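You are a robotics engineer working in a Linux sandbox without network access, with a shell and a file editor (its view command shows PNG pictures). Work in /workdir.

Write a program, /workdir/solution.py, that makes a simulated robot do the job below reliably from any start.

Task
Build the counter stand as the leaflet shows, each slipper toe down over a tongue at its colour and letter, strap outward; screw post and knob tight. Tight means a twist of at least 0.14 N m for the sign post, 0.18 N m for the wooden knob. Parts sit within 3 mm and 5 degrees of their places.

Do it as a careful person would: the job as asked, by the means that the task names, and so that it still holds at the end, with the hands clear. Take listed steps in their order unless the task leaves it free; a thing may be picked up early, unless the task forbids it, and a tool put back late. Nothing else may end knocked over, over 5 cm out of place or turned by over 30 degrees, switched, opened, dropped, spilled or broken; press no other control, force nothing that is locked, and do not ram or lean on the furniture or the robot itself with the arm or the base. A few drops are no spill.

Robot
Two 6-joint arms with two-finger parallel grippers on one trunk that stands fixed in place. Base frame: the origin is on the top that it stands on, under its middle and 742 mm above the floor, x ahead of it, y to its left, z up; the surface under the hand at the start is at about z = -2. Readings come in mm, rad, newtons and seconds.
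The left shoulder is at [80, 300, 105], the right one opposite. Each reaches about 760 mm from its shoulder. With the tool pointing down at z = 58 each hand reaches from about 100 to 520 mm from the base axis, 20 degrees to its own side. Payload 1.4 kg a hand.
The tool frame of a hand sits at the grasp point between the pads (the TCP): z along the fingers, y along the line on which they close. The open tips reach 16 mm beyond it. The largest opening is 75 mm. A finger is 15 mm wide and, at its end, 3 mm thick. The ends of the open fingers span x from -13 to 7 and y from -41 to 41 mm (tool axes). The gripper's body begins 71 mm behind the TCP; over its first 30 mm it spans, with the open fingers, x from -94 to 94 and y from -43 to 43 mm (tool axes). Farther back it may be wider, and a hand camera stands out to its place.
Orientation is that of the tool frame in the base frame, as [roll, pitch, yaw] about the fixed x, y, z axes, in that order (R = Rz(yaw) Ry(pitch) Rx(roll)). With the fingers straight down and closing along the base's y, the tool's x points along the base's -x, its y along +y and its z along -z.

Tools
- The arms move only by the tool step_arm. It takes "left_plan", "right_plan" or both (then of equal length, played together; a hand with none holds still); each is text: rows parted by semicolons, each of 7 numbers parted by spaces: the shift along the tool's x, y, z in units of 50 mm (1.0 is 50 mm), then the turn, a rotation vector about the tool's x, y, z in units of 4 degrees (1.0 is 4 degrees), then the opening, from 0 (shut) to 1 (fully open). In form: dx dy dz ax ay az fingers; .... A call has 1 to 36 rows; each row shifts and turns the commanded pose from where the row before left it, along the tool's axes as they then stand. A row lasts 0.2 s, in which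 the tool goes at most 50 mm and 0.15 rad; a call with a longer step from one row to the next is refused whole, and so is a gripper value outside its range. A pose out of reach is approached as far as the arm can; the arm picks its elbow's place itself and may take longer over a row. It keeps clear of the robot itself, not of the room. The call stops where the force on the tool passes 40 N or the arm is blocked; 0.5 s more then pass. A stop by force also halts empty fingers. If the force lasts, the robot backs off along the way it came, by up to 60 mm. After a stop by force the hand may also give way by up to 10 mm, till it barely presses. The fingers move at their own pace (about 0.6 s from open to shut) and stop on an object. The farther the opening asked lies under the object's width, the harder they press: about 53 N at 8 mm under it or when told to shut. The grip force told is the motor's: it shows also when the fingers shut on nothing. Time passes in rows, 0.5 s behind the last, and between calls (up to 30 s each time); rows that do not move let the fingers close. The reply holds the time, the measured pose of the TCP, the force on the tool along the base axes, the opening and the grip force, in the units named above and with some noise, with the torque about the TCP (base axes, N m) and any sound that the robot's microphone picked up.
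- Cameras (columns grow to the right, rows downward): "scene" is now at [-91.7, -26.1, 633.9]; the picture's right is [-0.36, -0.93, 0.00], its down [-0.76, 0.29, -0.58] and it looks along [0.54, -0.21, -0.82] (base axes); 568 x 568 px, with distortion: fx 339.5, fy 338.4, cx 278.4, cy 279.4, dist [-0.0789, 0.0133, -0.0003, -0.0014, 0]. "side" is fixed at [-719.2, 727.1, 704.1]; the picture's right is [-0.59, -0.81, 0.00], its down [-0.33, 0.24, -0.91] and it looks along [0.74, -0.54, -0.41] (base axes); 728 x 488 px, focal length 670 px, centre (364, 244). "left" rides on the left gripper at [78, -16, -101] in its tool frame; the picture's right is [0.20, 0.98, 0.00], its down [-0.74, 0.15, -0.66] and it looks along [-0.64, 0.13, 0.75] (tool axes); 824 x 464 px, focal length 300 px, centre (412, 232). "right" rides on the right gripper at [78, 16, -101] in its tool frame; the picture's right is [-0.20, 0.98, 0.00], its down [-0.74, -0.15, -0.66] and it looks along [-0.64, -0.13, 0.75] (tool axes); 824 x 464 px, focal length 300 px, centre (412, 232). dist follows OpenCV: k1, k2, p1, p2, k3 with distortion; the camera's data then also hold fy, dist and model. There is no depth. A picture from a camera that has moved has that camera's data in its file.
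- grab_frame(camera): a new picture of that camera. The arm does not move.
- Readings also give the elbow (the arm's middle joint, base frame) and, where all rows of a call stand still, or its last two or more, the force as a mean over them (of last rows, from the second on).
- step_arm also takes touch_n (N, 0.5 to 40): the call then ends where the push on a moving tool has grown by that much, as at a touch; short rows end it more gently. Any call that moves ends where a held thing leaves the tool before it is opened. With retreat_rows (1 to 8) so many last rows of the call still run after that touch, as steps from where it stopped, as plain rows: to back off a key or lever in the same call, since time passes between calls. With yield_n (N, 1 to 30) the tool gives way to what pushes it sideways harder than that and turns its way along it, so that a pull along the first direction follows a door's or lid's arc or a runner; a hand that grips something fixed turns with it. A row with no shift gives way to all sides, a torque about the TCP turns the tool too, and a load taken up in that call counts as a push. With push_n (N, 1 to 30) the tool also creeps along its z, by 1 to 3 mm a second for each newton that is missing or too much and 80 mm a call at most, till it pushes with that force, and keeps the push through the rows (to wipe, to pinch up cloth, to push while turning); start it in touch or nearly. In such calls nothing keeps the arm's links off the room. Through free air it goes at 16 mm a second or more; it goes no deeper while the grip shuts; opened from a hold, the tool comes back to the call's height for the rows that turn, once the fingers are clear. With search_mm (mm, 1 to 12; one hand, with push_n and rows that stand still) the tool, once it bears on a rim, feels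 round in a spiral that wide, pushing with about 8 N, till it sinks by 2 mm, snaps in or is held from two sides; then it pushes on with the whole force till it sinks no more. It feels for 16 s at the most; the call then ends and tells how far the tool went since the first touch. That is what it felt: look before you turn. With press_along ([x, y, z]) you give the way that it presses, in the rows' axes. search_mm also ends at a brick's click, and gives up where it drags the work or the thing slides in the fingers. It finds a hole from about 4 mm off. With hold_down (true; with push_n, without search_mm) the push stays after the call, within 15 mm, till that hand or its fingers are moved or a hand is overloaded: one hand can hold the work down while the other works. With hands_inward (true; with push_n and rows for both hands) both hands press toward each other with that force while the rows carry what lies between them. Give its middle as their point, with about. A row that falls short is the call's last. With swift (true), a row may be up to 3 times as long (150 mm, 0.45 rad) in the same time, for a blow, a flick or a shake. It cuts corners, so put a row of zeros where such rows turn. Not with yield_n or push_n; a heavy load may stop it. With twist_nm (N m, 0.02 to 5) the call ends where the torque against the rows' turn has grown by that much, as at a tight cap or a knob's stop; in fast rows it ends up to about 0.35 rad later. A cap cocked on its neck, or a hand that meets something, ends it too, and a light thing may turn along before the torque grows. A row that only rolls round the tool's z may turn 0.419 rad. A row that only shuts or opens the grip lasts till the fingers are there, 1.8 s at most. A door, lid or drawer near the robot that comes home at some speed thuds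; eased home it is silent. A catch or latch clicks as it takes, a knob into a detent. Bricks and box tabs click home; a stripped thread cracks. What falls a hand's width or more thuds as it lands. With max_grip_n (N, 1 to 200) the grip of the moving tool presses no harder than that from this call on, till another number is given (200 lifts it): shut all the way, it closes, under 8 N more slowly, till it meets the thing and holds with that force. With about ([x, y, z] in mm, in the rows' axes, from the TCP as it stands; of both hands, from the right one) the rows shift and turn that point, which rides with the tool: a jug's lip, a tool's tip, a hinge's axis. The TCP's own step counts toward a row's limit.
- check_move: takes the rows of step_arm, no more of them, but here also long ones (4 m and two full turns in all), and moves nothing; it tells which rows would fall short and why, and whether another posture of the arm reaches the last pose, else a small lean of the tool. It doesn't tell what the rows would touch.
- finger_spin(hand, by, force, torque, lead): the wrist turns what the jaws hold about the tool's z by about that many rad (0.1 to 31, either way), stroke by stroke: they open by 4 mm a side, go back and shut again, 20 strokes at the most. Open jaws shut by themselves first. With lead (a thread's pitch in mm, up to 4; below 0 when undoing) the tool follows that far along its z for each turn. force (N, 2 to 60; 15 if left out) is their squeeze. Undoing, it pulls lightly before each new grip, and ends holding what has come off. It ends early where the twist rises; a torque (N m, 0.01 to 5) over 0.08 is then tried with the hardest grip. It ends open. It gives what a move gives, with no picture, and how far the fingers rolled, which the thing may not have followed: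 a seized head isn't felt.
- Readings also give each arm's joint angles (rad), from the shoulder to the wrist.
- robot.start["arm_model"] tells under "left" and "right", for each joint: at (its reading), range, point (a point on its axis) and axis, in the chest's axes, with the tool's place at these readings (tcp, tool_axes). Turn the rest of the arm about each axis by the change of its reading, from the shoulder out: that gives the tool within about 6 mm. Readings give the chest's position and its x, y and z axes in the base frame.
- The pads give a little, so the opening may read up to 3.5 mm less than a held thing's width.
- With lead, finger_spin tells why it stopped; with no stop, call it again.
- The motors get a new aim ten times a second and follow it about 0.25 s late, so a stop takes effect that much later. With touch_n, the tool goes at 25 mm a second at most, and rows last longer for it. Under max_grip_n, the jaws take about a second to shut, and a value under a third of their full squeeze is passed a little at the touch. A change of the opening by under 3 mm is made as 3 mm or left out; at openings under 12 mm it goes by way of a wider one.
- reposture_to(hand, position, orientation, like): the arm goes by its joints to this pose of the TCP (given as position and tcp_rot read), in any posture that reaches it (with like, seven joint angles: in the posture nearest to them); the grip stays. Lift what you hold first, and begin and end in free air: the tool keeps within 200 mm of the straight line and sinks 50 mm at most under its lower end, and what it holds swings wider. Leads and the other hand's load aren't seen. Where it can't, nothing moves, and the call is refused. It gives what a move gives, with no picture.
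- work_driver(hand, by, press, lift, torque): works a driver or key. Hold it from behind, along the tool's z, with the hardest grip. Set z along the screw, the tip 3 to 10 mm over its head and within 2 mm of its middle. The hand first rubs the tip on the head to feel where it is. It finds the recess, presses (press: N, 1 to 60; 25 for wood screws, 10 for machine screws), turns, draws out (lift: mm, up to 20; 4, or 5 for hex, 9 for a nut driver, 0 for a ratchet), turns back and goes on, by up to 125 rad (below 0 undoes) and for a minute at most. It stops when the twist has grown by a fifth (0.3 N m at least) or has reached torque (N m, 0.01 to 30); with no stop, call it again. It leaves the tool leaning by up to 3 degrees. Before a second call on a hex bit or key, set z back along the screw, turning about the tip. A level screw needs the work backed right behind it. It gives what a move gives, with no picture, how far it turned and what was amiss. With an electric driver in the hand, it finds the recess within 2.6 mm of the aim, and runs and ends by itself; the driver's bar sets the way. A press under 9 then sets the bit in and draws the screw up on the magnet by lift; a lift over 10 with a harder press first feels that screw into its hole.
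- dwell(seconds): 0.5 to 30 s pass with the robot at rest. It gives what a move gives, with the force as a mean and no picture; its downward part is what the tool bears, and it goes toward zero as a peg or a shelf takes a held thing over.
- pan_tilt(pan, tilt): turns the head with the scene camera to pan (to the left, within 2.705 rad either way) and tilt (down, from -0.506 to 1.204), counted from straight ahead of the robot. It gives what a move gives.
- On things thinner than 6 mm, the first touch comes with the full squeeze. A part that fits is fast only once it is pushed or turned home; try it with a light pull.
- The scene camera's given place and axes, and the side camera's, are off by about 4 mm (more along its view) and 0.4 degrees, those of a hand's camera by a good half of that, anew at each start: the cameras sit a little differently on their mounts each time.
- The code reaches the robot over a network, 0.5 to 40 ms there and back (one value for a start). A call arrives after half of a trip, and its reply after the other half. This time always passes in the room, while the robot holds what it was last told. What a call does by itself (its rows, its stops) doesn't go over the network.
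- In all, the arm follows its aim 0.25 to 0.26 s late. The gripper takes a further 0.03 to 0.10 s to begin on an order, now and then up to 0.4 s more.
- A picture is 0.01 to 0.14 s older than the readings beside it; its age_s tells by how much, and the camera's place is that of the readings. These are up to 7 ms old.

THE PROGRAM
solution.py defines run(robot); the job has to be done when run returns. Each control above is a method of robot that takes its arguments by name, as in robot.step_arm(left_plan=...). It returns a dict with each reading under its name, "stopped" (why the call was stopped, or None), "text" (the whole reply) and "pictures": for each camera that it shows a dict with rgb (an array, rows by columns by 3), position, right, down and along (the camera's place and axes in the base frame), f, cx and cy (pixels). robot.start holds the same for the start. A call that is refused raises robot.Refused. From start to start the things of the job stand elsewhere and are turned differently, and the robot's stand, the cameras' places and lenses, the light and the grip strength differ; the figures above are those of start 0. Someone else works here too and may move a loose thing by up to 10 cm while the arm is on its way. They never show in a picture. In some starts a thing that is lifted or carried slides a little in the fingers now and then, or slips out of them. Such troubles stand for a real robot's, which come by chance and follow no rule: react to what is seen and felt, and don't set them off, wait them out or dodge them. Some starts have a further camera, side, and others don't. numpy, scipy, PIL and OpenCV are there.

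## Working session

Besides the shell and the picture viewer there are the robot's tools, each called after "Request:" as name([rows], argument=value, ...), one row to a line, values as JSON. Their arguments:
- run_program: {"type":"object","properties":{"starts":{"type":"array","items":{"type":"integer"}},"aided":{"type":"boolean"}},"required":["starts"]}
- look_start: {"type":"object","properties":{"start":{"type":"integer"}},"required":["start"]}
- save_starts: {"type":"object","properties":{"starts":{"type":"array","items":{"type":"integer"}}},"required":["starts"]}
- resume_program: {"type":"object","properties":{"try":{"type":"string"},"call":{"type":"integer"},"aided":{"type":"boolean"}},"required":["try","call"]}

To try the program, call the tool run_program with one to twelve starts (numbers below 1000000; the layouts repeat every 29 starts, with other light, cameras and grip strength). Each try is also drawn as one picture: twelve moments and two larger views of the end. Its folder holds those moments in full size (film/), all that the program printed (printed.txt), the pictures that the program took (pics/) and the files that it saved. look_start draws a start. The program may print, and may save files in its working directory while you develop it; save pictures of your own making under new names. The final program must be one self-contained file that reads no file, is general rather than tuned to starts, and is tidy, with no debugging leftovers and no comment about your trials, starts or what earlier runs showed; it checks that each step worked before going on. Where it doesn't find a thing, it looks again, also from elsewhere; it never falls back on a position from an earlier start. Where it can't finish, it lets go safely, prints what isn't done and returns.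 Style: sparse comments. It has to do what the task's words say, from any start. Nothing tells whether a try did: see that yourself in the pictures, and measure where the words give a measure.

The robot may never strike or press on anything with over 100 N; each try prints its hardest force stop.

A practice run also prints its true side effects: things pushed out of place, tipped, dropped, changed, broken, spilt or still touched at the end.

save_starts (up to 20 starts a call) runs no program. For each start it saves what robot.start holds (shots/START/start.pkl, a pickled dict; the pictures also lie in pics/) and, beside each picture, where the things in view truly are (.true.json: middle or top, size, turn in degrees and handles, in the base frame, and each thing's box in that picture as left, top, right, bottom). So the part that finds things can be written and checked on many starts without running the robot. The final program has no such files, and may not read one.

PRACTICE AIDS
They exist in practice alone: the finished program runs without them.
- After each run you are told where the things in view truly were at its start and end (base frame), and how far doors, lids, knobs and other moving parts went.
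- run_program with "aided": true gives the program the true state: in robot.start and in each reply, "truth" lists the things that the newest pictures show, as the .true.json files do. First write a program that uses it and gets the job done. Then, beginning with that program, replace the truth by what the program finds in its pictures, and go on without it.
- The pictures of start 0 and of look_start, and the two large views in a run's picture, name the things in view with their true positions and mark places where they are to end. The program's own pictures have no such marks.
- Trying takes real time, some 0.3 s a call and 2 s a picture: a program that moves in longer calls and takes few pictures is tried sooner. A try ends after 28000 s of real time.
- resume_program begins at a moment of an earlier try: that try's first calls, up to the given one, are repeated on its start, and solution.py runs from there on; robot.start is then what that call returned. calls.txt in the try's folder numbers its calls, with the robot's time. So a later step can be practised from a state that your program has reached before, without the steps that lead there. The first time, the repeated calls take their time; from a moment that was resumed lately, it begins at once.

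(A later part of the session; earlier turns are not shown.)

```bash
cd /workdir/dev && cat arm.py
```

```text
# The arms: self-calibration on the base's labels, motion with the joints' friction allowed for, and looking.

class Trouble(Exception):
    pass


def note(*what):  # DEV
    pass  # DEV


def gravity_torque(chain, q):
    Rs, ps = chain.frames(q)
    roots = [chain.foot] + ps[:5]
    masses = [(1, 1.47, [0, 0, -132]), (2, 0.98, [-125, 0, -6]), (3, 0.47, [-20, 0, 55]), (4, 0.4, [35, 0, 0]),
              (5, 0.7, [-86, 0, 41])]
    torque = np.zeros(np.shape(q))
    for k, mass, where in masses:
        p = ps[k] + Rs[k] @ np.array(where, float)
        for j in range(1, k + 1):
            d, a = p - roots[j], Rs[j][..., AXIS[j]]
            torque[..., j] += mass * 9.81e-3 * (d[..., 0] * a[..., 1] - d[..., 1] * a[..., 0])
    return torque


class Calibration:
    """Kalman filter over each arm's joint offsets, passing errors, camera mount, sag and stance, the base's pose, and
    the errors in the poses of the part in the hand and of one part at rest."""

    ARM = np.r_[0.015, 0.015, 0.02, 0.05, 0.04, 0.04, 8e-4, 1e-3, 1e-3, 1.2e-3, 1.5e-3, 1.5e-3, [0.1] * 3,
                1.6, 1.6, 3, [0.003] * 3, 0, 4e-4, 8e-4, 1.5e-3, 0, 0, 2, 2, 1.5, 0.007, 0.016, 0]
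    OFFSET, PASSING, SHIFT, MOUNT, SAG, STANCE = map(slice, (0, 6, 12, 15, 21, 27), (6, 12, 15, 21, 27, 33))
    BASE, HELD, RESTING = slice(66, 70), slice(70, 76), slice(76, 82)

    def __init__(self):
        self.x, self.spread = np.zeros(82), np.r_[self.ARM, self.ARM, np.zeros(16)]
        self.P = np.diag(self.spread ** 2)

    def part(self, arm, which, x=None):
        return (self.x if x is None else x)[arm.slot:][which]

    def base(self, x=None):
        x = (self.x if x is None else x)[self.BASE]
        return pose(rz(x[3]), x[:3])

    def reset(self, slot, cover, value=0):
        self.P[slot], self.P[:, slot] = 0, 0
        self.x[slot], self.P[slot, slot] = value, cover

    def set_base(self, T, spread):
        self.reset(self.BASE, np.diag(np.square(spread)), [*T[:3, 3], heading(T[:3, 0])])

    def moved(self, arm, amount):
        i, keep = arm.slot + np.r_[self.PASSING, self.SHIFT], np.exp(-amount / 0.5 - np.repeat([0.1, 0], [6, 3]))
        self.x[i] *= keep
        self.P[i] *= keep[:, None]
        self.P[:, i] *= keep
        self.P[i, i] += (1 - keep ** 2) * self.spread[i] ** 2

    def shake_base(self, far):
        self.P[self.BASE, self.BASE] += np.diag([far, far, 0, far / 130]) ** 2

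    def distrust(self, arm):
        i = arm.slot + np.r_[self.SHIFT]
        self.spread[i] = 2.0
        self.P[i, i] += 25

    def slopes(self, predict, x):
        guess = inv(predict(x))
        return np.array([untwist(guess @ predict(x + d)) for d in np.eye(len(x)) * 1e-5]).T / 1e-5

    def doubt(self, predict):
        J = self.slopes(predict, self.x)
        return J @ self.P @ J.T

    def update(self, predict, seen, fit, floor=0.0, gate=np.inf):
        noise = np.linalg.inv(fit.info + np.diag([1e-3] * 3 + [3.0] * 3))
        x, further, noise = self.x, noise @ fit.pull, noise + floor
        for _ in range(2):
            J = self.slopes(predict, x)
            miss = untwist(inv(predict(x)) @ seen) + further + J @ (x - self.x)
            S = np.linalg.inv(J @ self.P @ J.T + noise)
            K = self.P @ J.T @ S
            x = self.x + K @ miss
        self.surprise = miss @ S @ miss
        if self.surprise > gate:
            return False
        A = np.eye(len(x)) - K @ J
        self.x, self.P = x, A @ self.P @ A.T + K @ noise @ K.T
        return True


class Drive:
    """Learns how far each joint stays off its aim: friction, which grows with the load, and a bias."""

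    def __init__(self):
        self.x = np.array([[3.6, 4, 0.5, 7, 7.5, 6.8], [0, 1.05, 1.65, 2, 4, 0], [0] * 6, [0] * 6]).T * 1e-3
        spread = np.array([[1, 1.5, 1, 2, 1.5, 1.5], [0, 0.2, 0.3, 1, 2, 0], [0, 0.5, 0.9, 2, 2, 0], [1, 1.5, 1.5, 2, 1, 1]])
        self.P = np.array([np.diag(np.square(s * 1e-3)) for s in spread.T])

    def lag(self, load):
        return self.x[:, 0] + self.x[:, 1] * np.abs(load)

    def bias(self, load):
        return self.x[:, 2] * load + self.x[:, 3]

    def learn(self, way, load, off):
        for j in np.flatnonzero(way):
            h, P = np.array([-way[j], -way[j] * abs(load[j]), load[j], 1]), self.P[j]
            P[3, 3] += 0.0004 ** 2
            gain = P @ h / (h @ P @ h + 0.003 ** 2)
            self.x[j] += gain * np.clip(off[j] - h @ self.x[j], -0.01, 0.01)
            P -= np.outer(gain, h @ P)


class Arm:
    SAG = np.array([0, 0.6, 0.5, 5.7, 3.0, 0]) * 1e-3
    PLAY = np.array([2.5, 0.6, 0.4, 0.4, 0.8, 0.6]) * 1e-3
    STIFFNESS = np.array([80, 80, 80, 10, 10, 10]) * 1e3

    def __init__(self, rig, name):
        self.rig, self.name, self.chain, self.motors = rig, name, Chain(name), Chain(name)
        self.slot, self.drive = 0 if name == "left" else len(Calibration.ARM), Drive()
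        self.slack, self.held, self.cast, self.opening = np.zeros(6), None, None, 75.0
        self.read(rig.robot.start)
        self.aim, self.last = self.reading.copy(), self.reading.copy()
        self.blank = View(rig.robot.start["pictures"][name])
        self.told_mount = inv(self.motors.fk(self.reading)) @ self.blank.told
        self.set_limits()

    def read(self, reply):
        T = pose(Rot.from_euler("xyz", reply[self.name + "_tcp_rot"]).as_matrix(), reply[self.name + "_position"])
        s = self.motors.side
        q = (np.delete(reply[self.name + "_joint angles"], 2) - [0, 0, 0, 0, np.pi / 2, 0]) * [s, 1, 1, 1, -s, s]
        F, w = self.motors.fk(q), np.array([0.01, 0.01, 0.01, 1.5, 1.5, 1.5])
        J, miss = self.motors.jac(q) * w[:, None], np.r_[T[:3, 3] - F[:3, 3], rotvec(T[:3, :3] @ F[:3, :3].T)] * w
        self.reading = q + np.linalg.solve(J.T @ J + np.eye(6), J.T @ miss)
        self.load = gravity_torque(self.motors, self.reading)
        self.gap, self.squeeze = reply[self.name + "_finger_gap"], reply[self.name + "_finger_force"]
        self.force, self.torque = (np.array(reply[self.name + k]) for k in ("_contact_force", "_torque"))

    def set_limits(self):
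        offset = self.rig.cal.part(self, Calibration.OFFSET)
        self.chain.lo = self.motors.lo + np.maximum(offset, -0.02) + [0.02, 0.02, 0.2, 0.02, 0.02, 0.02]
        self.chain.hi = self.motors.hi + np.minimum(offset, 0.02) - 0.02

    def error(self, q, x=None, load=None):
        cal = self.rig.cal
        offset, passing, sag = (cal.part(self, which, x) for which in (cal.OFFSET, cal.PASSING, cal.SAG))
        load = gravity_torque(self.motors, q) if load is None else load
        return offset + passing + (self.SAG + sag) * load + np.tanh(load / 0.05) * [0, 0, 0, 0, 0.0015, 0]

    def mount(self, x=None):
        return self.told_mount @ twist(self.rig.cal.part(self, Calibration.MOUNT, x))

    def stance(self, x=None):
        cal = self.rig.cal
        return shifted(twist(cal.part(self, cal.STANCE, x)), self.chain.foot + cal.part(self, cal.SHIFT, x))

    @property
    def q(self):
        return self.reading + self.slack + self.error(self.reading, None, self.load)

    def tool(self, x=None):
        T = self.motors.fk(self.reading + self.slack + self.error(self.reading, x, self.load))
        return self.stance(x) @ shifted(T, -self.chain.foot)

    T = property(tool)

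    def camera(self, x=None):
        return self.tool(x) @ self.mount(x)

    @property
    def other(self):
        return self.rig.arms[self.name == "left"]

    def body(self):
        hand = hand_balls(self.gap)
        return np.vstack([hand, self.held.balls(self.held.grip)]) if self.held else hand

    def balls(self, q=None):
        P, r = arm_balls(self.chain, self.q if q is None else q, self.body())
        return P.reshape(-1, 3), np.resize(wary(r), P.size // 3)

    def space(self, hand=None, ignore=(), alone=False):
        solids = [s for name, group in self.rig.solids().items() if name not in ignore for s in group]
        solids.append(drum(pose(p=self.other.chain.foot), 60, -20, 170))
        return Space(self.chain, self.body() if hand is None else hand, solids, None if alone else self.other.balls(),
                     self.rig.floor)

    def rows(self, aims):
        Ts = self.motors.fk(np.vstack([self.aim, aims]))
        rows = [np.r_[untwist(inv(a) @ b) / [50, 50, 50, 4 * DEG, 4 * DEG, 4 * DEG], self.opening / 75]
                for a, b in zip(Ts, Ts[1:])]
        return {self.name + "_plan": ";".join(" ".join("%.6f" % v for v in row) for row in rows)}

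    def allowed(self, aims):
        aims = np.clip(aims, self.motors.lo, self.motors.hi)[::-1][::len(aims) // 36 + 1][::-1]
        return "short by" not in self.rig.robot.check_move(**self.rows(aims))["text"]

    def send(self, aims, rest=1, **options):
        """Play motor aims as rows; tells why the arm stopped, if it did."""
        aims = np.clip(np.reshape(aims, (-1, 6)), self.motors.lo, self.motors.hi)
        steps = [self.aim]
        for aim in aims:
            steps += self.split(steps[-1], aim)
        steps = steps[1:] + steps[-1:] * rest
        for i in range(0, len(steps), 36):
            part = np.array(steps[i:i + 36])
            reply = self.rig.call("step_arm", **self.rows(part), **options)
            stop = reply["stopped"] or ("out of reach" if "out of reach" in reply["text"] else None)
            self.aim = part[-1]
            if "commanded pose is now the measured" in reply["text"]:
                self.aim = self.reading.copy()
            elif stop:
                self.anchor()
            self.track(part[:0] if stop else part)
            if stop:
                note(self.name, stop)
                if self.held and "left the tool" in stop:
                    self.lose()
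                return stop
        return None

    def let_go(self):
        thing, self.held = self.held, None
        thing.T, thing.hand = thing.place, None
        thing.squash(np.eye(4), 1)
        return thing

    def lose(self):
        thing = self.let_go()
        thing.lost = True
        raise Trouble("the %s slipped out of the fingers" % thing.name)

    def split(self, a, b):
        far, turn = apart(*self.motors.fk(np.array([a, b])))
        return [b] if far < 49 and turn < 0.147 else self.split(a, (a + b) / 2) + self.split((a + b) / 2, b)

    def anchor(self):
        """Command the pose where the arm stands, since rows count from the commanded pose."""
        self.aim = np.clip(self.reading, self.motors.lo, self.motors.hi)
        T = self.motors.fk(self.aim)
        try:
            self.rig.call("reposture_to", hand=self.name, position=T[:3, 3].tolist(),
                          orientation=Rot.from_matrix(T[:3, :3]).as_euler("xyz").tolist(),
                          like=list(self.rig.reply[self.name + "_joint angles"]))
        except self.rig.robot.Refused as refusal:
            note("anchor refused", refusal)

    def yields(self, q, force, point):
        """How far the joints give under a force at a point of the tool."""
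        return self.motors.jac(q).T @ np.r_[force, cross(self.motors.fk(q)[:3, :3] @ point, force)] / self.STIFFNESS

    def droop(self, q):
        return self.yields(q, -self.held.weight * UP, at(self.held.grip, self.held.middle)) if self.held else np.zeros(6)

    def track(self, aims):
        amount, lag, bias = 0, 1.4 * self.drive.lag(self.load), self.drive.bias(self.load) + self.droop(self.reading)
        self.way = np.zeros(6)
        for aim in [*aims, None]:
            now = self.reading
            if aim is not None:
                aim = aim + bias
                now = np.clip(self.last, aim - lag, aim + lag)
                self.way = np.sign(aim - now) * (np.abs(aim - now) > 0.9 * lag)
            self.slack = np.clip(self.slack - (now - self.last), -self.PLAY, self.PLAY)
            amount += np.linalg.norm(now - self.last)
            self.last = now
        self.rig.cal.moved(self, amount)
        self.chain.stance = self.stance()

    def learn(self):
        """After a free move; a great miss means that the robot cut the rows short."""
        off, lag = self.reading - self.aim - self.droop(self.reading), 1.5 * self.drive.lag(self.load) + 0.003
        excess = off - np.clip(off, self.drive.bias(self.load) - lag, self.drive.bias(self.load) + lag)
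        far, turn = apart(*self.motors.fk(np.array([self.reading, self.reading - excess])))
        if far > 4 or turn > 0.02:
            note("DESYNC", self.name, off * 1000, far, turn)
            self.anchor()
        elif np.abs(excess).max() < 0.008:
            self.drive.learn(self.way, self.load, off)

    def aims_for(self, qs):
        """Motor aims that lead each joint by its friction, so that the links pass through qs."""
        qs = np.array(qs)
        before, loads = np.vstack([self.q, qs[:-1]]), gravity_torque(self.motors, qs)
        lags, biases = self.drive.lag(loads), self.drive.bias(loads) + [self.droop(q) for q in qs]
        lead, slack, aims = np.clip((self.aim + biases[0] - self.reading) / lags[0], -1, 1), self.slack, []
        for q, step, lag in zip(qs - self.error(qs, None, loads) - biases, qs - before, lags):
            share = np.clip(np.abs(step) / 0.0015, 0, 1)
            lead = lead + share * (np.sign(step) - lead)
            slack = slack + share * (-np.sign(step) * self.PLAY - slack)
            aims.append(q - slack + lead * lag)
        return np.array(aims)

    def follow(self, way):
        qs, pace = [], 34 if self.held else 44
        for a, b in zip(way, way[1:]):
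            Ts = self.chain.fk(np.linspace(a, b, 7))
            length = 6 * max(max(d, t * 320) for d, t in map(apart, Ts, Ts[1:]))
            qs += [a + (b - a) * s for s in eased(max(length, travel(a, b) / 2), pace)]
        aims = self.aims_for(qs)
        if not self.allowed(aims):
            return False
        if self.send(aims):
            raise Trouble("the %s arm was stopped on its way" % self.name)
        self.learn()
        return True

    def goto(self, q):
        space = self.space()
        for margin, rounds in ((24, 100), (14, 200), (7, 400)):
            way = space.path(self.q, q, margin, rounds)
            if way and self.follow(way):
                return
        raise Trouble("no clear way for the %s arm" % self.name)

    def through(self, Ts, forces=(), point=(0, 0, 0), trim=0, **options):
        """Pass through the poses, bearing with the forces at a point of the tool."""
        qs, room = self.chain.ik(np.array(Ts))
        if room.min() < -0.03:
            raise Trouble("out of the %s arm's reach" % self.name)
        aims = self.aims_for(qs) + trim
        for aim, q, force in zip(aims, qs, forces):
            aim += self.yields(q, force, point)
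        return self.send(aims, **options)

    def line(self, T, pace=15.0):
        return self.trace([T], pace)

    def trace(self, Ts, pace, forces=None, point=(0, 0, 0), trim=0):
        Ts, forces = [self.T, *Ts], np.vstack([0 * UP, np.zeros((len(Ts), 3)) if forces is None else forces])
        ramps = np.linalg.norm(np.diff(forces, axis=0) * [4, 4, 1], axis=1)
        marks = np.cumsum([0] + [max(far, turn * 200, ramp, 1e-3) for (far, turn), ramp in zip(map(apart, Ts, Ts[1:]), ramps)])
        where = np.interp(eased(marks[-1], pace) * marks[-1], marks, np.arange(len(Ts))) - 1e-9
        forces = np.array([np.interp(where, np.arange(len(Ts)), f) for f in forces.T]).T
        return self.through([blend(Ts[int(s)], Ts[int(s) + 1], s % 1) for s in where], forces, point, trim)

    def settle(self, T, within, point, tries):
        """Come down to T again and again, allowing for the miss of the time before; gives that allowance."""
        goal, start = self.chain.ik(np.array([T, shifted(T, 4 * UP)]))[0]
        way, load = np.where(goal > start, 1, -1), gravity_torque(self.motors, goal)
        lag = self.drive.lag(load)
        lead = plain = way * (lag + self.PLAY) - self.error(goal) - self.drive.bias(load) - self.droop(goal)
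        for k in range(tries):
            wound = start + lead - way * (2.8 * lag + 2 * self.PLAY)
            first = start + lead - way * 0.5 * lag
            self.send([wound, wound, *(first + (goal + lead - first) * s for s in (0, 0.4, 0.7, 0.9, 1))])
            miss = at(self.T, point) - at(T, point)
            note("   settle", way, (goal - self.q) * 1000, (self.aim - self.reading) * 1000, miss)
            if np.linalg.norm(miss * [1, 1, 0.5]) < within:
                break
            lead = lead + (goal - self.q) * (1 if k == 0 else 0.6)
        return lead - plain

    def jaws(self, gap, rest=2, **options):
        self.opening = float(np.clip(gap, 0, 75))
        return self.send([], rest, **options)

    def grip(self, force, rows=3):
        """Soft things give as the fingers meet them, which may end the call early."""
        return self.jaws(0, rows, max_grip_n=force) and self.jaws(0, rows, max_grip_n=force)

    def look(self):
        pic = self.rig.robot.grab_frame(camera=self.name)["pictures"][self.name]
        view = View(pic, self.cast)
        for hull in hand_hulls(self.chain.side, self.gap):
            view.hide(at(inv(self.mount()), hull))
        view.T, view.arm = self.camera(), self
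        view.balls = arm_balls(self.other.chain, self.other.q, hand_balls(self.other.gap))
        self.rig.record(view, pic, self)  # DEV
        return view

    def fit_mount(self):
        view = self.look()
        view.hidden[:], view.T = False, np.eye(4)
        fit = Fit(finger_outline(self.chain.side, self.gap), view, inv(self.mount()), variance([3, 3, 3, 0.3, 0.3, 0.3]), 16)
        note(self.name, "mount", fit.share, fit.x)
        return fit.share > 0.6 and self.rig.cal.update(lambda x: inv(self.mount(x)), fit.T, fit)

    def viewpoints(self, points, near, far, low=40, high=90, toward=None, count=6000):
        """Postures from which all the points show in the hand's picture."""
        rng, middle = self.rig.rng, np.mean(points, 0)
        turn = rng.uniform(-np.pi, np.pi, count) if toward is None else toward[0] + toward[1] * rng.uniform(-1, 1, count)
        R = spin(2, turn) @ spin(1, (90 + rng.uniform(low, high, count)) * DEG) @ spin(2, rng.uniform(-np.pi, np.pi, count))
        C = np.tile(np.eye(4), (count, 1, 1))
        C[:, :3, 3] = middle - R[:, :, 2] * rng.uniform(near, far, (count, 1))
        C[:, :3, :3] = R @ spin(1, rng.uniform(-0.5, 0.5, count)) @ spin(0, rng.uniform(-0.5, -0.1, count))
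        q, room = self.chain.ik(C @ inv(self.mount()))
        q, C = q[room > 0.05], C[room > 0.05]
        ok = self.frames(points, C)
        return q[ok], C[ok]

    def frames(self, points, C=None):
        C = self.camera() if C is None else C
        self.blank.hidden[:] = False
        for hull in hand_hulls(self.chain.side, self.gap):
            self.blank.hide(at(inv(self.mount()), hull), 8)
        P = (points - C[..., None, :3, 3]) @ C[..., :3, :3]
        return (self.blank.shows(self.blank.pixels(P), 12) & (P[..., 2] > 50)).all(-1)

    def take_best(self, q, cost, margin):
        space, order = self.space(), np.argsort(cost)[:2000]
        for i in range(0, len(order), 40):
            some = q[order[i:i + 40]]
            for goal in some[space.clearance(some) > margin][:1]:
                way = space.path(self.q, goal, min(margin, 22), 80)
                if way and self.follow(way):
                    return True
        return False

    def fold(self):
        lifted, folded = self.q, self.parked()
        lifted[1], folded[0] = -0.1, lifted[0]
        self.follow([self.q, lifted, folded, self.parked()])

    def park(self, postures=()):
        """Fold up and outward, leaning farther out where the other arm would come near in these postures."""
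        q, space = self.parked() + np.outer([0, 0.4, 0.75], [0, 1, -1, 0, 0, 0]), self.space()
        space.other = self.other.balls(np.vstack([self.other.q, np.reshape(postures, (-1, 6))]))
        q = q[np.argmax(space.clearance(q, 30))]
        if travel(self.q, q) > 30:
            self.goto(q)

    def parked(self):
        return np.array([-self.chain.side * 1.2, -0.5, 1.5, 1.2, 0, 0])


def eased(length, pace, ramp=2):
    """Shares of a way, in steps of at most pace, with a gentle start and end."""
    for n in range(1, 400):
        k = np.arange(n)
        speed = np.minimum(np.minimum((k + 1) / ramp, ((n - k) / 4) ** 1.4), 1)
        if speed.sum() * pace >= length:
            break
    return np.cumsum(speed) / speed.sum()


class Rig:
    def __init__(self, robot):
        self.robot, self.cal, self.rng = robot, Calibration(), np.random.default_rng(1)
        self.arms = [Arm(self, "left"), Arm(self, "right")]
        self.reply, self.free_slots, self.resting, self.head = robot.start, list(range(6)), None, np.eye(4)
        self.table = None
        self.cal.set_base(pose(p=[2000, 0, BASE_H]), [1] * 4)
        tongues = [Tongue("tongue %d" % (k + 1)) for k in range(6)]
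        slippers = [Slipper("%s slipper %d" % (colour, k % 2 + 1), colour) for k, (colour, _) in enumerate(PLACES)]
        self.things = {t.name: t for t in [Rack(tongues), *tongues, *slippers, Sign(), Post(), Knob(), Leaflet()]}
        self.fixed = {"mast": [drum(pose(), 62, -20, 130), drum(pose(p=[-45, 0, 0]), 65, 130, 800)],
                      "plates": [box(pose(p=[61, y, 0]), [43, 80, 18]) for y in (-265, 265)]}

    @property
    def floor(self):
        return self.cal.base()[2, 3] - BASE_H

    def record(self, *a):  # DEV
        pass  # DEV

    def call(self, name, **arguments):
        self.reply = getattr(self.robot, name)(**arguments)
        for arm in self.arms:
            arm.read(self.reply)
        return self.reply

    def solids(self):
        out = dict(self.fixed, base=[drum(self.cal.base(), BASE_R, -BASE_H, 0)])
        out.update({name: t.solids(t.T) for name, t in self.things.items() if t.T is not None and not t.hand})
        return out

    def visible(self, eye, P, balls, names, colour=None):
        """Which points are neither behind something else nor in front of something of the same colour."""
        D = P - eye
        ok = np.ones(len(P), bool)
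        groups = [(t.name, t.colour, t.solids(t.place)) for t in self.things.values() if t.T is not None and not t.lost]
        for owner, shade, solids in groups + [("base", None, [drum(self.cal.base(), BASE_R, -BASE_H, 0)])]:
            alike = colour is not None and (shade == colour or {shade, colour} == {"wood", "orange"})
            for solid in solids * (owner not in names):
                ok &= ray_entry(solid, eye, D, 1.0 if shade else -1.0) > (9 if alike else 1)
        C, r = balls[0] - eye, balls[1] + 1
        t = np.clip(D @ C.T / (D * D).sum(1)[:, None], 0, 1)
        return ok & ((C * C).sum(1) - 2 * t * (D @ C.T) + t * t * (D * D).sum(1)[:, None] > r * r).all(1)

    def screened(self, outline, T, view, names, colour):
        def seen(eye):
            groups = outline(eye)
            ok = self.visible(view.T[:3, 3], at(T, np.vstack([g[1] for g in groups])), view.balls, names, colour)
            parts = np.split(ok, np.cumsum([len(g[1]) for g in groups]))
            return [(g[0], *(a[k] for a in g[1:])) for g, k in zip(groups, parts) if k.any()]
        return seen

    def fit(self, thing, view, guess, prior, reach=6):
        names = [t.name for t in (thing, *thing.seats)]
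        return Fit(self.screened(thing.outline, guess, view, names, thing.colour), view, guess, prior, reach)

    def loosen(self, thing, spread, pivot=np.eye(4)):
        """Take the thing's pose as unsure: about the TCP if it is held, else about pivot."""
        if thing.hand:
            self.cal.reset(self.cal.HELD, variance(spread, inv(thing.grip)))
        else:
            self.cal.reset(self.cal.RESTING, variance(spread, pivot))
            self.resting = thing

    def update(self, view, place, fit, floor=0.0, gate=60):
        cal, before = self.cal, inv(self.cal.base())
        ok = cal.update(lambda x: inv(view.arm.camera(x)) @ place(x), inv(view.T) @ fit.T, fit, floor, gate)
        for arm in self.arms:
            arm.chain.stance = arm.stance()
            if arm.held:
                arm.held.grip = arm.held.grip @ twist(cal.x[cal.HELD])
        for thing in self.things.values():
            if thing.mounted:
                thing.T = cal.base() @ before @ thing.T
        if self.resting:
            self.resting.T = self.resting.T @ twist(cal.x[cal.RESTING])
        cal.x[cal.HELD] = cal.x[cal.RESTING] = 0
        return ok

    def sight(self, thing, view, share=0.5):
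        """Correct the poses of a loosened thing and of the arms by a picture from a hand that has not moved since."""
        cal, arm = self.cal, view.arm

        def place(x):
            if thing.hand:
                return thing.hand.tool(x) @ thing.grip @ twist(x[cal.HELD])
            return (cal.base(x) @ inv(cal.base()) @ thing.T if thing.mounted else thing.T) @ twist(x[cal.RESTING])

        view.T = arm.camera()
        prior = cal.doubt(lambda x: inv(arm.camera(x)) @ place(x)) + thing.vagueness
        floor = thing.vagueness + (variance([1, 0, 1, 0, 3, 0], inv(thing.grip)) if thing.soft and arm is thing.hand else 0)
        trials = [view.project(at(thing.place @ twist(d), thing.cloud[:, :3])) for d in (0 * prior[0], *np.linalg.cholesky(prior).T)]
        reach = 2 + 2 * np.sqrt(np.square(trials[1:] - trials[0]).sum((0, 2)))[view.shows(trials[0])].max(initial=2)
        fit = self.fit(thing, view, thing.place, 2 * prior, min(reach, 16))
        fit.ok = fit.met > 12 and fit.share > share and self.update(view, place, fit, floor)
        note("  sight", thing.name, arm.name, fit.ok, fit.shown, fit.share, round(reach), fit.x * [1, 1, 1, 57, 57, 57, 1], cal.surprise)
        return fit

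    def sight_base(self, view, rough=False):
        guess, view.T = self.cal.base(), view.arm.camera()
        if rough:
            guess = seek_base(view, guess, 110, [0])[1] if self.free_slots else guess
            outline = self.screened(base_outline([]), self.cal.base(), view, ["base"], None)
            guess = Fit(outline, view, guess, variance([15, 15, 15, 4, 4, 4]), 12).T
        prior = variance([5, 5, 5, 1, 1, 1] if rough else [2, 2, 2, 0.3, 0.3, 0.3])
        fit = Fit(self.screened(base_outline(self.free_slots), self.cal.base(), view, ["base"], None), view, guess, prior, 4)
        floor = variance([0.08] * 3 + [0.03] * 3)
        ok = fit.met > 25 and fit.share > 0.6 and self.update(view, self.cal.base, fit, floor, 45)
        if not ok and fit.shown > 60 and not rough:
            return self.sight_base(view, True)
        for far in (1, 30):
            if not ok and fit.met > 60 and fit.share > (0.68 if far == 1 else 0.8):
                self.cal.distrust(view.arm)
                self.cal.shake_base(far)
                ok = self.update(view, self.cal.base, fit, floor, 45)
        note("  base", view.arm.name, ok, round(fit.met), fit.share, fit.x * [1, 1, 1, 57, 57, 57, 1], getattr(self.cal, "surprise", 0))
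        return ok

    def observe(self, arms, *things):
        """Look through the hands' cameras; tells for each thing whether it showed about where it was expected."""
        views = [arm.look() for arm in arms]
        for view in views:
            self.sight_base(view)
        return [any([self.sight(thing, view).ok for view in views]) for thing in things]

    def calibrate(self, arm, count=6):
        points, used = at(self.cal.base(), ring(70, 0, 6)[0]), []
        for _ in range(count + 4):
            q, C = arm.viewpoints(points, 190, 420, 25, 90, count=20000)
            away = C[:, :3, 3] - self.cal.base()[:3, 3]
            cost = np.linalg.norm(away, axis=1) + 0.5 * np.hypot(away[:, 0], away[:, 1]) + 0.1 * travel(q, arm.q)
            if used:
                cost -= 130 * np.min([np.linalg.norm((q - u) * [1, 1.5, 1.5, 1, 1, 0.7], axis=1) for u in used], 0)
            if arm.take_best(q, cost, 45 if len(used) < 2 else 30) and self.sight_base(arm.look(), True):
                used.append(arm.q)
            if len(used) == count:
                break
        arm.set_limits()
        if len(used) < 3:
            raise Trouble("the %s hand's camera does not find the base" % arm.name)
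```

```bash
cd /workdir/dev && cat scout.py; cat devtools.py ttrue.py t15.py
```

```text
# Finding the things: roughly with the head's camera, then closely with a hand's.

class Scout:
    def __init__(self, rig):
        self.rig = rig

    def scene(self, pan, tilt=0.85):
        rig = self.rig
        rig.call("pan_tilt", pan=float(pan), tilt=float(tilt))
        pic = rig.robot.grab_frame(camera="scene")["pictures"]["scene"]
        view = View(pic)
        view.T = rig.head @ view.told
        view.arm, view.balls = None, tuple(map(np.concatenate, zip(*(arm.balls() for arm in rig.arms))))
        rig.record(view, pic, None)  # DEV
        return view

    def level(self, thing, p):
        rig, rack = self.rig, self.rig.things["rack"]
        on_rack = not rack.seats and rack.T is not None and (np.abs(at(inv(rack.T), p)[:2]) < [25, 115]).all()
        return rig.floor + BASE_H * (np.hypot(*at(inv(rig.cal.base()), p)[:2]) < BASE_R) + 22 * (on_rack and thing is not rack)

    def evidence(self, view, thing):
        """For each pixel, how much it speaks for or against the thing; other things and the robot tell nothing."""
        rig, known = self.rig, view.hidden.astype(np.uint8)
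        others = [t for t in rig.things.values() if t.T is not None and not t.lost and t is not thing]
        hulls = [at(t.place, P) for t in others if t not in thing.seats for _, P in t.pieces[:3]]
        hulls += [at(rig.cal.base(), patch(k, 94, 118, 24, 5)[0]) for k in range(6) if thing.colour in (PLACES[k][0], "wood")]
        for C in (at(inv(view.T), P) for P in hulls):
            view.hide(C, 2, known)
        C, radii = at(inv(view.T), view.balls[0]), view.balls[1]
        for uv, c, r in zip(view.pixels(C), C, radii):
            if c[2] > 60 and np.abs(uv).max() < 2000:
                cv2.circle(known, uv.astype(int).tolist(), int(view.f[0] * r / c[2]), 1, -1)
        spots = view.on_level(np.mgrid[0:view.w:8, 0:view.h:8].T, rig.floor + 20)
        near = np.min([np.linalg.norm(spots - arm.chain.foot, axis=1) for arm in rig.arms], 0) < 800 + 1.6 * thing.points[:, 2].max()
        near = 1 if thing.hand else cv2.resize(near.reshape(-(-view.h // 8), -1).astype(np.float32), (view.w, view.h))
        return np.where(known, 0, 2 * view.map(thing.colour) * near - 1).astype(np.float32)

    def seek(self, thing, view, around=None):
        """The best fit of the thing anywhere in the picture, or within around of its last place; None if it isn't there."""
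        evidence, tried, fits = self.evidence(view, thing), [], []
        if around:
            uv = view.project(at(thing.T, thing.middle) + corners([-1] * 3, [1] * 3) * (around + np.ptp(thing.points, axis=0).max() / 2))
            (u0, v0), (u1, v1) = np.clip([uv.min(0), uv.max(0)], 0, 9999).astype(int)
            window, evidence = evidence[v0:v1, u0:u1], np.minimum(evidence, 0)
            evidence[v0:v1, u0:u1] = window
        taken = [at(t.T, t.middle) for t in self.loose() if t.colour == thing.colour and t.rough and not t.lost and t is not thing]
        spread = [8, 8, 6, 10, 10, 8] if thing.fallen else [6, 6, 1, 0.1, 0.1, 8]
        for _, T in guesses(view, thing, evidence, thing.rests if thing.fallen else thing.rests[:1], lambda p: self.level(thing, p)):
            middle = at(T, thing.middle)
            if around and np.linalg.norm(middle - at(thing.T, thing.middle)) > around or any(np.linalg.norm(middle - p) < 55 for p in taken):
                continue
            if around and thing.seats and apart(T, thing.T)[1] > np.pi / 2:
                continue
            if len(tried) < (12 if thing.fallen else 4) and all(far > 20 or turn > 0.6 for far, turn in (apart(T, S) for S in tried)):
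                tried.append(T)
                fit = self.rig.fit(thing, view, T, variance(spread, thing.level_axes(T)), 8 if view.arm else 3)
                fit.value = agreement(view, thing, fit.T, evidence)[0] * fit.share
                fits.append(fit)
        note("  seek", thing.name, *("%.2f/%.2f" % (f.value, f.share) for f in fits))
        return max((fit for fit in fits if fit.share > 0.55 and fit.value > 0.18), key=lambda fit: fit.value, default=None)

    def put(self, thing, T):
        thing.T, thing.lost = T, False
        for tongue, seat in thing.seats.items():
            tongue.T, tongue.lost = T @ seat, False
        if isinstance(thing, Post) and not thing.fallen:
            self.rig.fixed["block"] = [drum(T, 36, -14, 0)]

    def locate(self, thing, views, around=None):
        fits = [(fit, view) for view in views for fit in [self.seek(thing, view, around)] if fit]
        if fits:
            fit, view = max(fits, key=lambda f: f[0].value)
            self.put(thing, fit.T)
            thing.rough = not view.arm or fit.value < 0.4 or np.linalg.norm(at(fit.T, thing.middle) - view.T[:3, 3]) > 430
            if not thing.rough:
                self.study(thing, view)
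        return bool(fits)

    def study(self, thing, view):
        """What only shows from close by: a slipper's foot, the lean of each tongue, the top of a fallen sign."""
        rig = self.rig
        if isinstance(thing, Slipper) and not thing.fallen:
            fits = {}
            for foot in "RL":
                thing.wear(foot)
                fits[foot] = rig.fit(thing, view, thing.T, variance([3, 3, 1.5, 0.3, 0.3, 3]))
            thing.rightness += fits["R"].sharp - fits["L"].sharp
            thing.wear("R" if thing.rightness > 0 else "L")
            thing.T = rig.fit(thing, view, thing.T, variance([3, 3, 0.5, 0.1, 0.1, 3])).T
            note("foot", thing.name, fits["R"].sharp, fits["L"].sharp, thing.T[:3, 3], view.T[:3, 3] - thing.T[:3, 3])
        for tongue, seat in thing.seats.items():
            upright = thing.T @ pose(p=[0, 40 * np.floor(seat[1, 3] / 40) + 20, 5])
            fits = [rig.fit(tongue, view, upright @ pose(rx(lean * DEG), [0, 0.15 * lean, 0]), variance([0.5, 1.2, 0.3, 0.7, 0.2, 0.3]), 4)
                    for lean in (-3, 0, 3)]
            tongue.T = max(fits, key=lambda fit: fit.met).T
            note("lean", tongue.name, *(fit.share for fit in fits), untwist(inv(upright) @ tongue.T) * [1, 1, 1, 57, 57, 57])
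        if thing.seats:
            thing.fill({tongue: inv(thing.T) @ tongue.T for tongue in thing.seats})
        if isinstance(thing, Sign) and thing.fallen:
            eye = at(inv(thing.T), view.T[:3, 3])
            P = np.mgrid[-38:39:2, 0:1, 28:40:2].reshape(3, -1).T + [0, 10 * np.sign(eye[1]), 0]
            poses = [thing.T, thing.T @ pose(ry(np.pi), 50 * UP)]
            pink = [sample(view.hsv[..., 1], view.project(at(T, P))[None]).mean() for T in poses]
            thing.T, thing.rough = poses[np.argmin(pink)], abs(unit(eye)[1]) < 0.35 or np.ptp(pink) < 0.02
            note("sign text", *pink)

    def views_of(self, thing, count=4, near=210, facing=None):
        """Pictures of the thing from a free hand, each from another side."""
        rig, used, steep = self.rig, [], 0.92 if isinstance(thing, Slipper) and not thing.mounted else 0.7
        points, middle = at(thing.T, corners(thing.points.min(0), thing.points.max(0))), at(thing.T, thing.middle)
        inner, names = at(thing.T, thing.points[::len(thing.points) // 24 + 1]), [t.name for t in (thing, *thing.seats)]
        for _ in range(count):
            options = []
            for arm in (arm for arm in rig.arms if not arm.held):
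                q, C = (a[:400] for a in arm.viewpoints(points, near, 400, 22, 85, count=20000))
                clear = arm.space(alone=not arm.other.held).clearance(q, 32) > 31 if len(q) else []
                q, eyes = q[clear], C[clear, :3, 3]
                far = np.linalg.norm(middle - eyes, axis=1)
                rays = (middle - eyes) / far[:, None]
                cost = far / 150 + np.abs(rays[:, 2] + steep) * 3 + travel(q, arm.q) / 1500
                cost += [4 * (1 - rig.visible(eye, inner, arm.other.balls(), names, thing.colour).mean()) for eye in eyes]
                cost += sum(3 * np.maximum(rays @ ray, 0) ** 4 for ray in used) + (0 if facing is None else 4 * np.abs(rays @ facing))
                options.append((cost.min(initial=99), arm, q, cost))
            for _, arm, q, cost in sorted(options, key=lambda o: o[0]):
                if len(q):
                    self.give_way(arm, q[cost.argmin()], 45)
                if arm.take_best(q, cost, 30):
                    view = arm.look()
                    rig.sight_base(view)
                    view.T = arm.camera()
                    used.append(unit(middle - view.T[:3, 3]))
                    yield view
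                    break

    def give_way(self, arm, postures, gap):
        if not arm.other.held and ball_gaps(*arm.balls(postures), *arm.other.balls()).min() < gap:
            arm.other.park(postures)

    def loose(self):
        rack = self.rig.things["rack"]
        return [t for t in self.rig.things.values() if not (t.mounted or t.hand or t in rack.seats or isinstance(t, Leaflet))]

    def inspect(self, thing, around=130):
        for view in self.views_of(thing, 3, facing=thing.T[:3, 1] if thing.seats else None):
            for other in self.loose():
                if other.rough and other is not thing and isinstance(other, (Sign, Post, Knob)) and not other.lost:
                    if view.arm.frames(at(other.T, other.points)):
                        self.locate(other, [view], 40)
            leaflet = self.rig.things["leaflet"]
            if leaflet.rough and np.linalg.norm(leaflet.T[:3, 3] - view.T[:3, 3]) < 450:
                fit = self.rig.fit(leaflet, view, leaflet.T, variance([6, 6, 0.5, 0.1, 0.3, 1.5]), 10)
                note("leaflet", fit.met, fit.share, fit.x)
                if fit.met > 80 and fit.share > 0.5:
                    leaflet.T, leaflet.rough = fit.T, False
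            if self.locate(thing, [view], around) and not thing.rough:
                if thing.fallen:
                    self.measure(thing, [4, 4, 4, 6, 6, 6], pose(p=thing.middle), [view])
                return True
        thing.rough = thing.lost
        return False

    def measure(self, thing, spread, pivot=np.eye(4), views=(), count=1):
        """Settle the pose of a thing at rest by pictures from several sides."""
        self.rig.loosen(thing, spread, pivot)
        seen = sum(self.rig.sight(thing, view).ok for view in views)
        for view in self.views_of(thing, count + 2, 170):
            seen += self.rig.sight(thing, view).ok
            if seen >= count + len(views):
                break
        return seen > 0

    def overview(self):
        """Pictures of the whole table, with the free arms swung out of the way."""
        arms = [arm for arm in self.rig.arms if not arm.held]
        for arm in arms:
            arm.park()
            arm.follow([arm.q, np.array([-2.4 * arm.chain.side, 0.45, 0.75, 1.45, 0, 0])])
        views = [self.scene(pan) for pan in (0.8, 0, -0.8)]
        for arm in arms:
            arm.follow([arm.q, arm.parked()])
        return views

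    def glance(self, thing):
        """See with the head's camera whether something has been moved, and if so look at it closely."""
        view = self.scene(np.clip(heading(thing.T[:3, 3] + self.rig.cal.base()[:3, 3]), -0.8, 0.8))
        moved = []
        for other in self.loose():
            fit = not other.lost and not other.fallen and self.seek(other, view, 140)
            if fit and fit.value > 0.3:
                middle = at(fit.T, other.middle)
                if min(np.linalg.norm(middle - p) for p in [at(other.T, other.middle), *other.glimpses]) > 30:
                    stay = self.seek(other, view, 22)
                    if stay and stay.value > 0.75 * fit.value:
                        continue
                    note("MOVED", other.name, fit.T[:3, 3] - other.T[:3, 3])
                    other.glimpses.append(middle)
                    self.put(other, fit.T)
                    other.rough = True
                    moved.append(other)
        for other in moved:
            self.make_sure(other)
        return bool(moved)

    def find(self, thing):
        """Look where it was last known, then over the whole table with the head, then all over it with the hands."""
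        last, thing.lost = thing.T, True
        thing.fallen = self.rig.table is not None and not isinstance(thing, Rack)
        if last is not None and (self.inspect(thing, 250) or self.locate(thing, self.overview()) and self.inspect(thing)):
            return
        spots = np.array([[x, y, self.rig.floor] for x in (100, 400) for y in (-540, -320, -100, 100, 320, 540)])
        first = [0, 700 * np.sign(self.rig.cal.base()[1, 3]), 0] if last is None else last[:3, 3]
        for spot in sorted(spots, key=lambda p: np.linalg.norm(p - first)):
            thing.T, thing.lost = pose(p=spot) @ thing.rests[-1], True
            if self.locate(thing, list(self.views_of(thing, 1, 360))) and self.inspect(thing):
                return
        thing.T, thing.lost = last, True
        raise Trouble("the %s is nowhere to be seen" % thing.name)

    def survey(self):
        rig = self.rig
        for arm in rig.arms:
            arm.fold()
        views = self.overview()
        if not self.find_stand(views) and not self.find_stand([self.scene(pan, 0.7) for pan in (0.3, -0.3)]):
            raise Trouble("the base is nowhere to be seen")
        for thing in self.loose():
            thing.lost = not self.locate(thing, views)
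        ends = np.vstack([at(T, corners(-half, half)) for group in rig.solids().values() for T, half, _ in group])
        rig.fixed["bounds"] = [box(pose(p=[ends[:, 0].max() + 150, 0, 400]), [100, 1200, 600])]
        for s in (1, -1):
            edge = max((s * ends[:, 1]).max(), 350)
            rig.fixed["bounds"] += [box(pose(p=[400, s * (edge + far), 0]), [800, 300, high]) for far, high in ((470, 120), (700, 900))]
        for arm in rig.arms[::-1]:
            arm.other.park()
            for gap in (75, 0):
                arm.jaws(gap)
                arm.fit_mount()
            before = rig.cal.base()
            rig.calibrate(arm, 6)
            change = rig.cal.base() @ inv(before)
            rig.head = change @ rig.head
            for thing in self.loose() + [rig.things["leaflet"]]:
                if thing.T is not None:
                    self.put(thing, change @ thing.T)
        for thing in self.loose():
            self.make_sure(thing)
        feet = [at(t.T, t.points) for t in self.loose()] + [at(rig.cal.base(), ring(BASE_R, 0, 12)[0]), corners([20, -345, 0], [100, 345, 0])]
        rig.table = ConvexHull(np.vstack(feet)[:, :2]).equations

    def make_sure(self, thing):
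        if thing.lost or thing.rough and not self.inspect(thing):
            self.find(thing)

    def find_stand(self, views):
        rig, plane, turns = self.rig, pose(p=[400, 0, BASE_H - 3]), np.arange(0, 360, 6) * DEG
        _, T, view = max(((*seek_base(view, plane, 400, turns, 4), view) for view in views), key=lambda f: f[0])
        fit = Fit(base_outline([]), view, T, variance([6, 6, 2, 0.3, 0.3, 4]), 3)
        if fit.share < 0.5:
            return False
        rig.cal.set_base(fit.T, [8, 8, 4, 0.03])
        value, T = max((seek_leaflet(view, rig.floor, rig.rng) for view in views), key=lambda f: f[0])
        note("stand", fit.share, "leaflet", value, T[:3, 3], heading(T[:3, 0]))
        if value > 0.18:
            rig.things["leaflet"].T, rig.things["leaflet"].rough = T, True
        return True

# ---- development only ----
import pickle, os, time, traceback
_LOG = open('log.txt', 'w'); _RIG = []
def _f(x):
    if isinstance(x, np.ndarray): return '[' + ' '.join(('%.1f' if np.abs(x).max() > 1.01 else '%.2f') % v for v in x.ravel()) + ']'
    if isinstance(x, (float, np.floating)): return '%.2f' % x
    return str(x)
def note(*a):
    if a[0] == 'TROUBLE' and _RIG: checkpoint(_RIG[0])
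    _LOG.write('%6.1f ' % (_RIG[0].reply['time_s'] if _RIG else 0) + ' '.join(map(_f, a)) + '\n'); _LOG.flush()
class _Count:
    def __init__(s, r): s._r = r; s.n = 0; s.truth = r.start.get('truth'); s.start = r.start; s.Refused = r.Refused
    def __getattr__(s, k):
        f = getattr(s._r, k)
        def g(**a):
            s.n += 1
            r = f(**a)
            if r.get('truth'): s.truth = r['truth']
            for key in r:
                if key not in s.start and not any(w in key for w in ('mean force', 'joints allow', 'taken', 'truth', 'in reach')): note('   reply:', key, r[key])
            return r
        return g
_init = Rig.__init__
def _init2(self, robot, pics=None):
    robot = _Count(robot)
    if pics: robot.start = dict(robot.start, pictures={k: dict(p, rgb=np.full(p['rgb'], 99, np.uint8)) for k, p in pics.items()})
    _init(self, robot); _RIG[:] = [self]; os.makedirs('views', exist_ok=True); self.tag = ''
Rig.__init__ = _init2
def _record(self, view, pic, arm):
    n = view.n = self.robot.n
    p = dict(pic); p['rgb'] = cv2.imencode('.jpg', p['rgb'], [cv2.IMWRITE_JPEG_QUALITY, 98, cv2.IMWRITE_JPEG_SAMPLING_FACTOR, cv2.IMWRITE_JPEG_SAMPLING_FACTOR_444])[1]
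    pickle.dump(dict(pic=p, T=view.T, cam=arm.name if arm else 'scene', base=self.cal.base(), tag=self.tag, truth=self.robot.truth, cast=arm.cast if arm else None,
        arms={a.name: dict(T=a.T, q=a.q, mount=a.mount(), gap=a.gap) for a in self.arms},
        things={k: dict(T=t.T, grip=t.grip, hand=t.hand.name if t.hand else None, foot=getattr(t, 'foot', None)) for k, t in self.things.items()}), open('views/%04d.pkl' % n, 'wb'))
    note('  pic', n, arm.name if arm else 'scene', self.tag)
Rig.record = _record
def tget(n): return [t for t in _RIG[0].robot.truth if n in t['name']]
def tpose(t): return pose(rz(t['yaw'] * DEG), t['centre'])
def safe(f):
    def g(robot):
        try: f(robot)
        except BaseException:
            t = traceback.format_exc(); note(t); print('CRASH', t[-400:])
    return g
_send = Arm.send; _SENDS = open('sends.pkl', 'wb')
def _send2(self, aims, rest=1, **o):
    a0, r0 = self.aim.copy(), self.reading.copy()
    r = _send(self, aims, rest, **o)
    pickle.dump(dict(arm=self.name, n=self.rig.robot.n, a0=a0, r0=r0, aims=np.array(aims), aim=self.aim, reading=self.reading, F=self.force, M=self.torque, o=o, stop=r, text=self.rig.reply['text'], gap=self.gap), _SENDS); _SENDS.flush()
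    return r
Arm.send = _send2

def _state(o, skip): return {k: v for k, v in vars(o).items() if k not in skip}
def checkpoint(rig, label=''):
    d = dict(cal=vars(rig.cal), rig=_state(rig, ('robot', 'cal', 'arms', 'things', 'reply', 'resting', 'views')),
             arms=[dict(_state(a, ('rig', 'chain', 'motors', 'drive', 'blank', 'held')), drive=vars(a.drive)) for a in rig.arms],
             things={k: dict(_state(t, ('outline', 'hand', 'hands', 'grasps', 'widths', 'costs', 'pieces', 'points', 'bulk', 'cloud', 'kinds', 'misses')), kind=type(t).__name__, seats={o.name: T for o, T in t.seats.items()}, hand=t.hand and t.hand.name) for k, t in rig.things.items()})
    pickle.dump(d, open('cp%d.pkl' % rig.robot.n, 'wb')); note('CHECKPOINT', rig.robot.n, label)
def restore(robot):
    import base64, zlib
    d = pickle.loads(zlib.decompress(base64.b64decode(_CP))); rig = Rig(robot, d['pics']); rig.robot.n = d['n']; rig.robot.truth = rig.robot.truth or []
    vars(rig.cal).update(d['cal']); vars(rig).update(d['rig'])
    for a, s in zip(rig.arms, d['arms']): vars(a.drive).update(s.pop('drive')); vars(a).update(s); a.set_limits(); a.chain.stance = a.stance(); note('restored', a.name, (a.reading - (a.read(robot.start) or a.reading)) * 1000)
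    for k, s in d['things'].items():
        kind, hand = s.pop('kind'), s.pop('hand')
        t = rig.things[k]; seats = s.pop('seats'); s.pop('misses', 0)
        vars(t).update(s)
        if kind == 'Slipper': t.wear(t.foot)
        if kind == 'Rack': t.fill({rig.things[n]: T for n, T in seats.items()})
        if hand: t.hand = rig.arms[hand == 'right']; t.hand.held = t
    return rig
def true(rig, key=''):
    robot = rig.robot
    if not robot.start.get('truth') and not robot.truth: return
    B = rig.cal.base(); rig.call('pan_tilt', pan=heading(B[:3, 3]), tilt=.8); robot.grab_frame(camera='scene')
    if tget('base'): rig.B0 = shifted(tpose(tget('base')[0]), [0, 0, 8])
    for t in tget(key) if hasattr(rig, 'B0') else []:
        p = at(inv(rig.B0), t['centre'])
        if np.hypot(*p[:2]) < 130:
            k = round(heading(p) / DEG / 60) % 6; p = rz(-k * 60 * DEG) @ p if np.hypot(*p[:2]) > 30 else p
            note('TRUE', t['name'], k, p, 'yaw', (t['yaw'] - heading(rig.B0[:3, 0]) / DEG + 15) % 30 - 15, 'tilt', t['tilt'])
def run(robot):
    rig = restore(robot) if '_CP' in globals() else Rig(robot)
    job = Job(rig); done = getattr(rig, 'done', 0); th = rig.things
    job.tongues, job.slippers = ({k: th[n] for k, n in d.items()} for d in getattr(rig, 'jobstate', ({}, {})))
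    for i, (name, step, a) in enumerate(job.steps()):
        if i < done: continue
        rig.tag, rig.done, rig.jobstate = name, i, [{k: t.name for k, t in d.items()} for d in (job.tongues, job.slippers)]
        checkpoint(rig, '%s cpu %d' % (name, time.process_time()))
        reason = job.attempt(step, a)
        if i > 5 and i != 7: true(rig, name.split()[1] if i > 13 or i == 6 else name.split()[3])
        if reason: print('STOP', name, reason); break
    job.clear_hands(); note('END'); true(rig)
```

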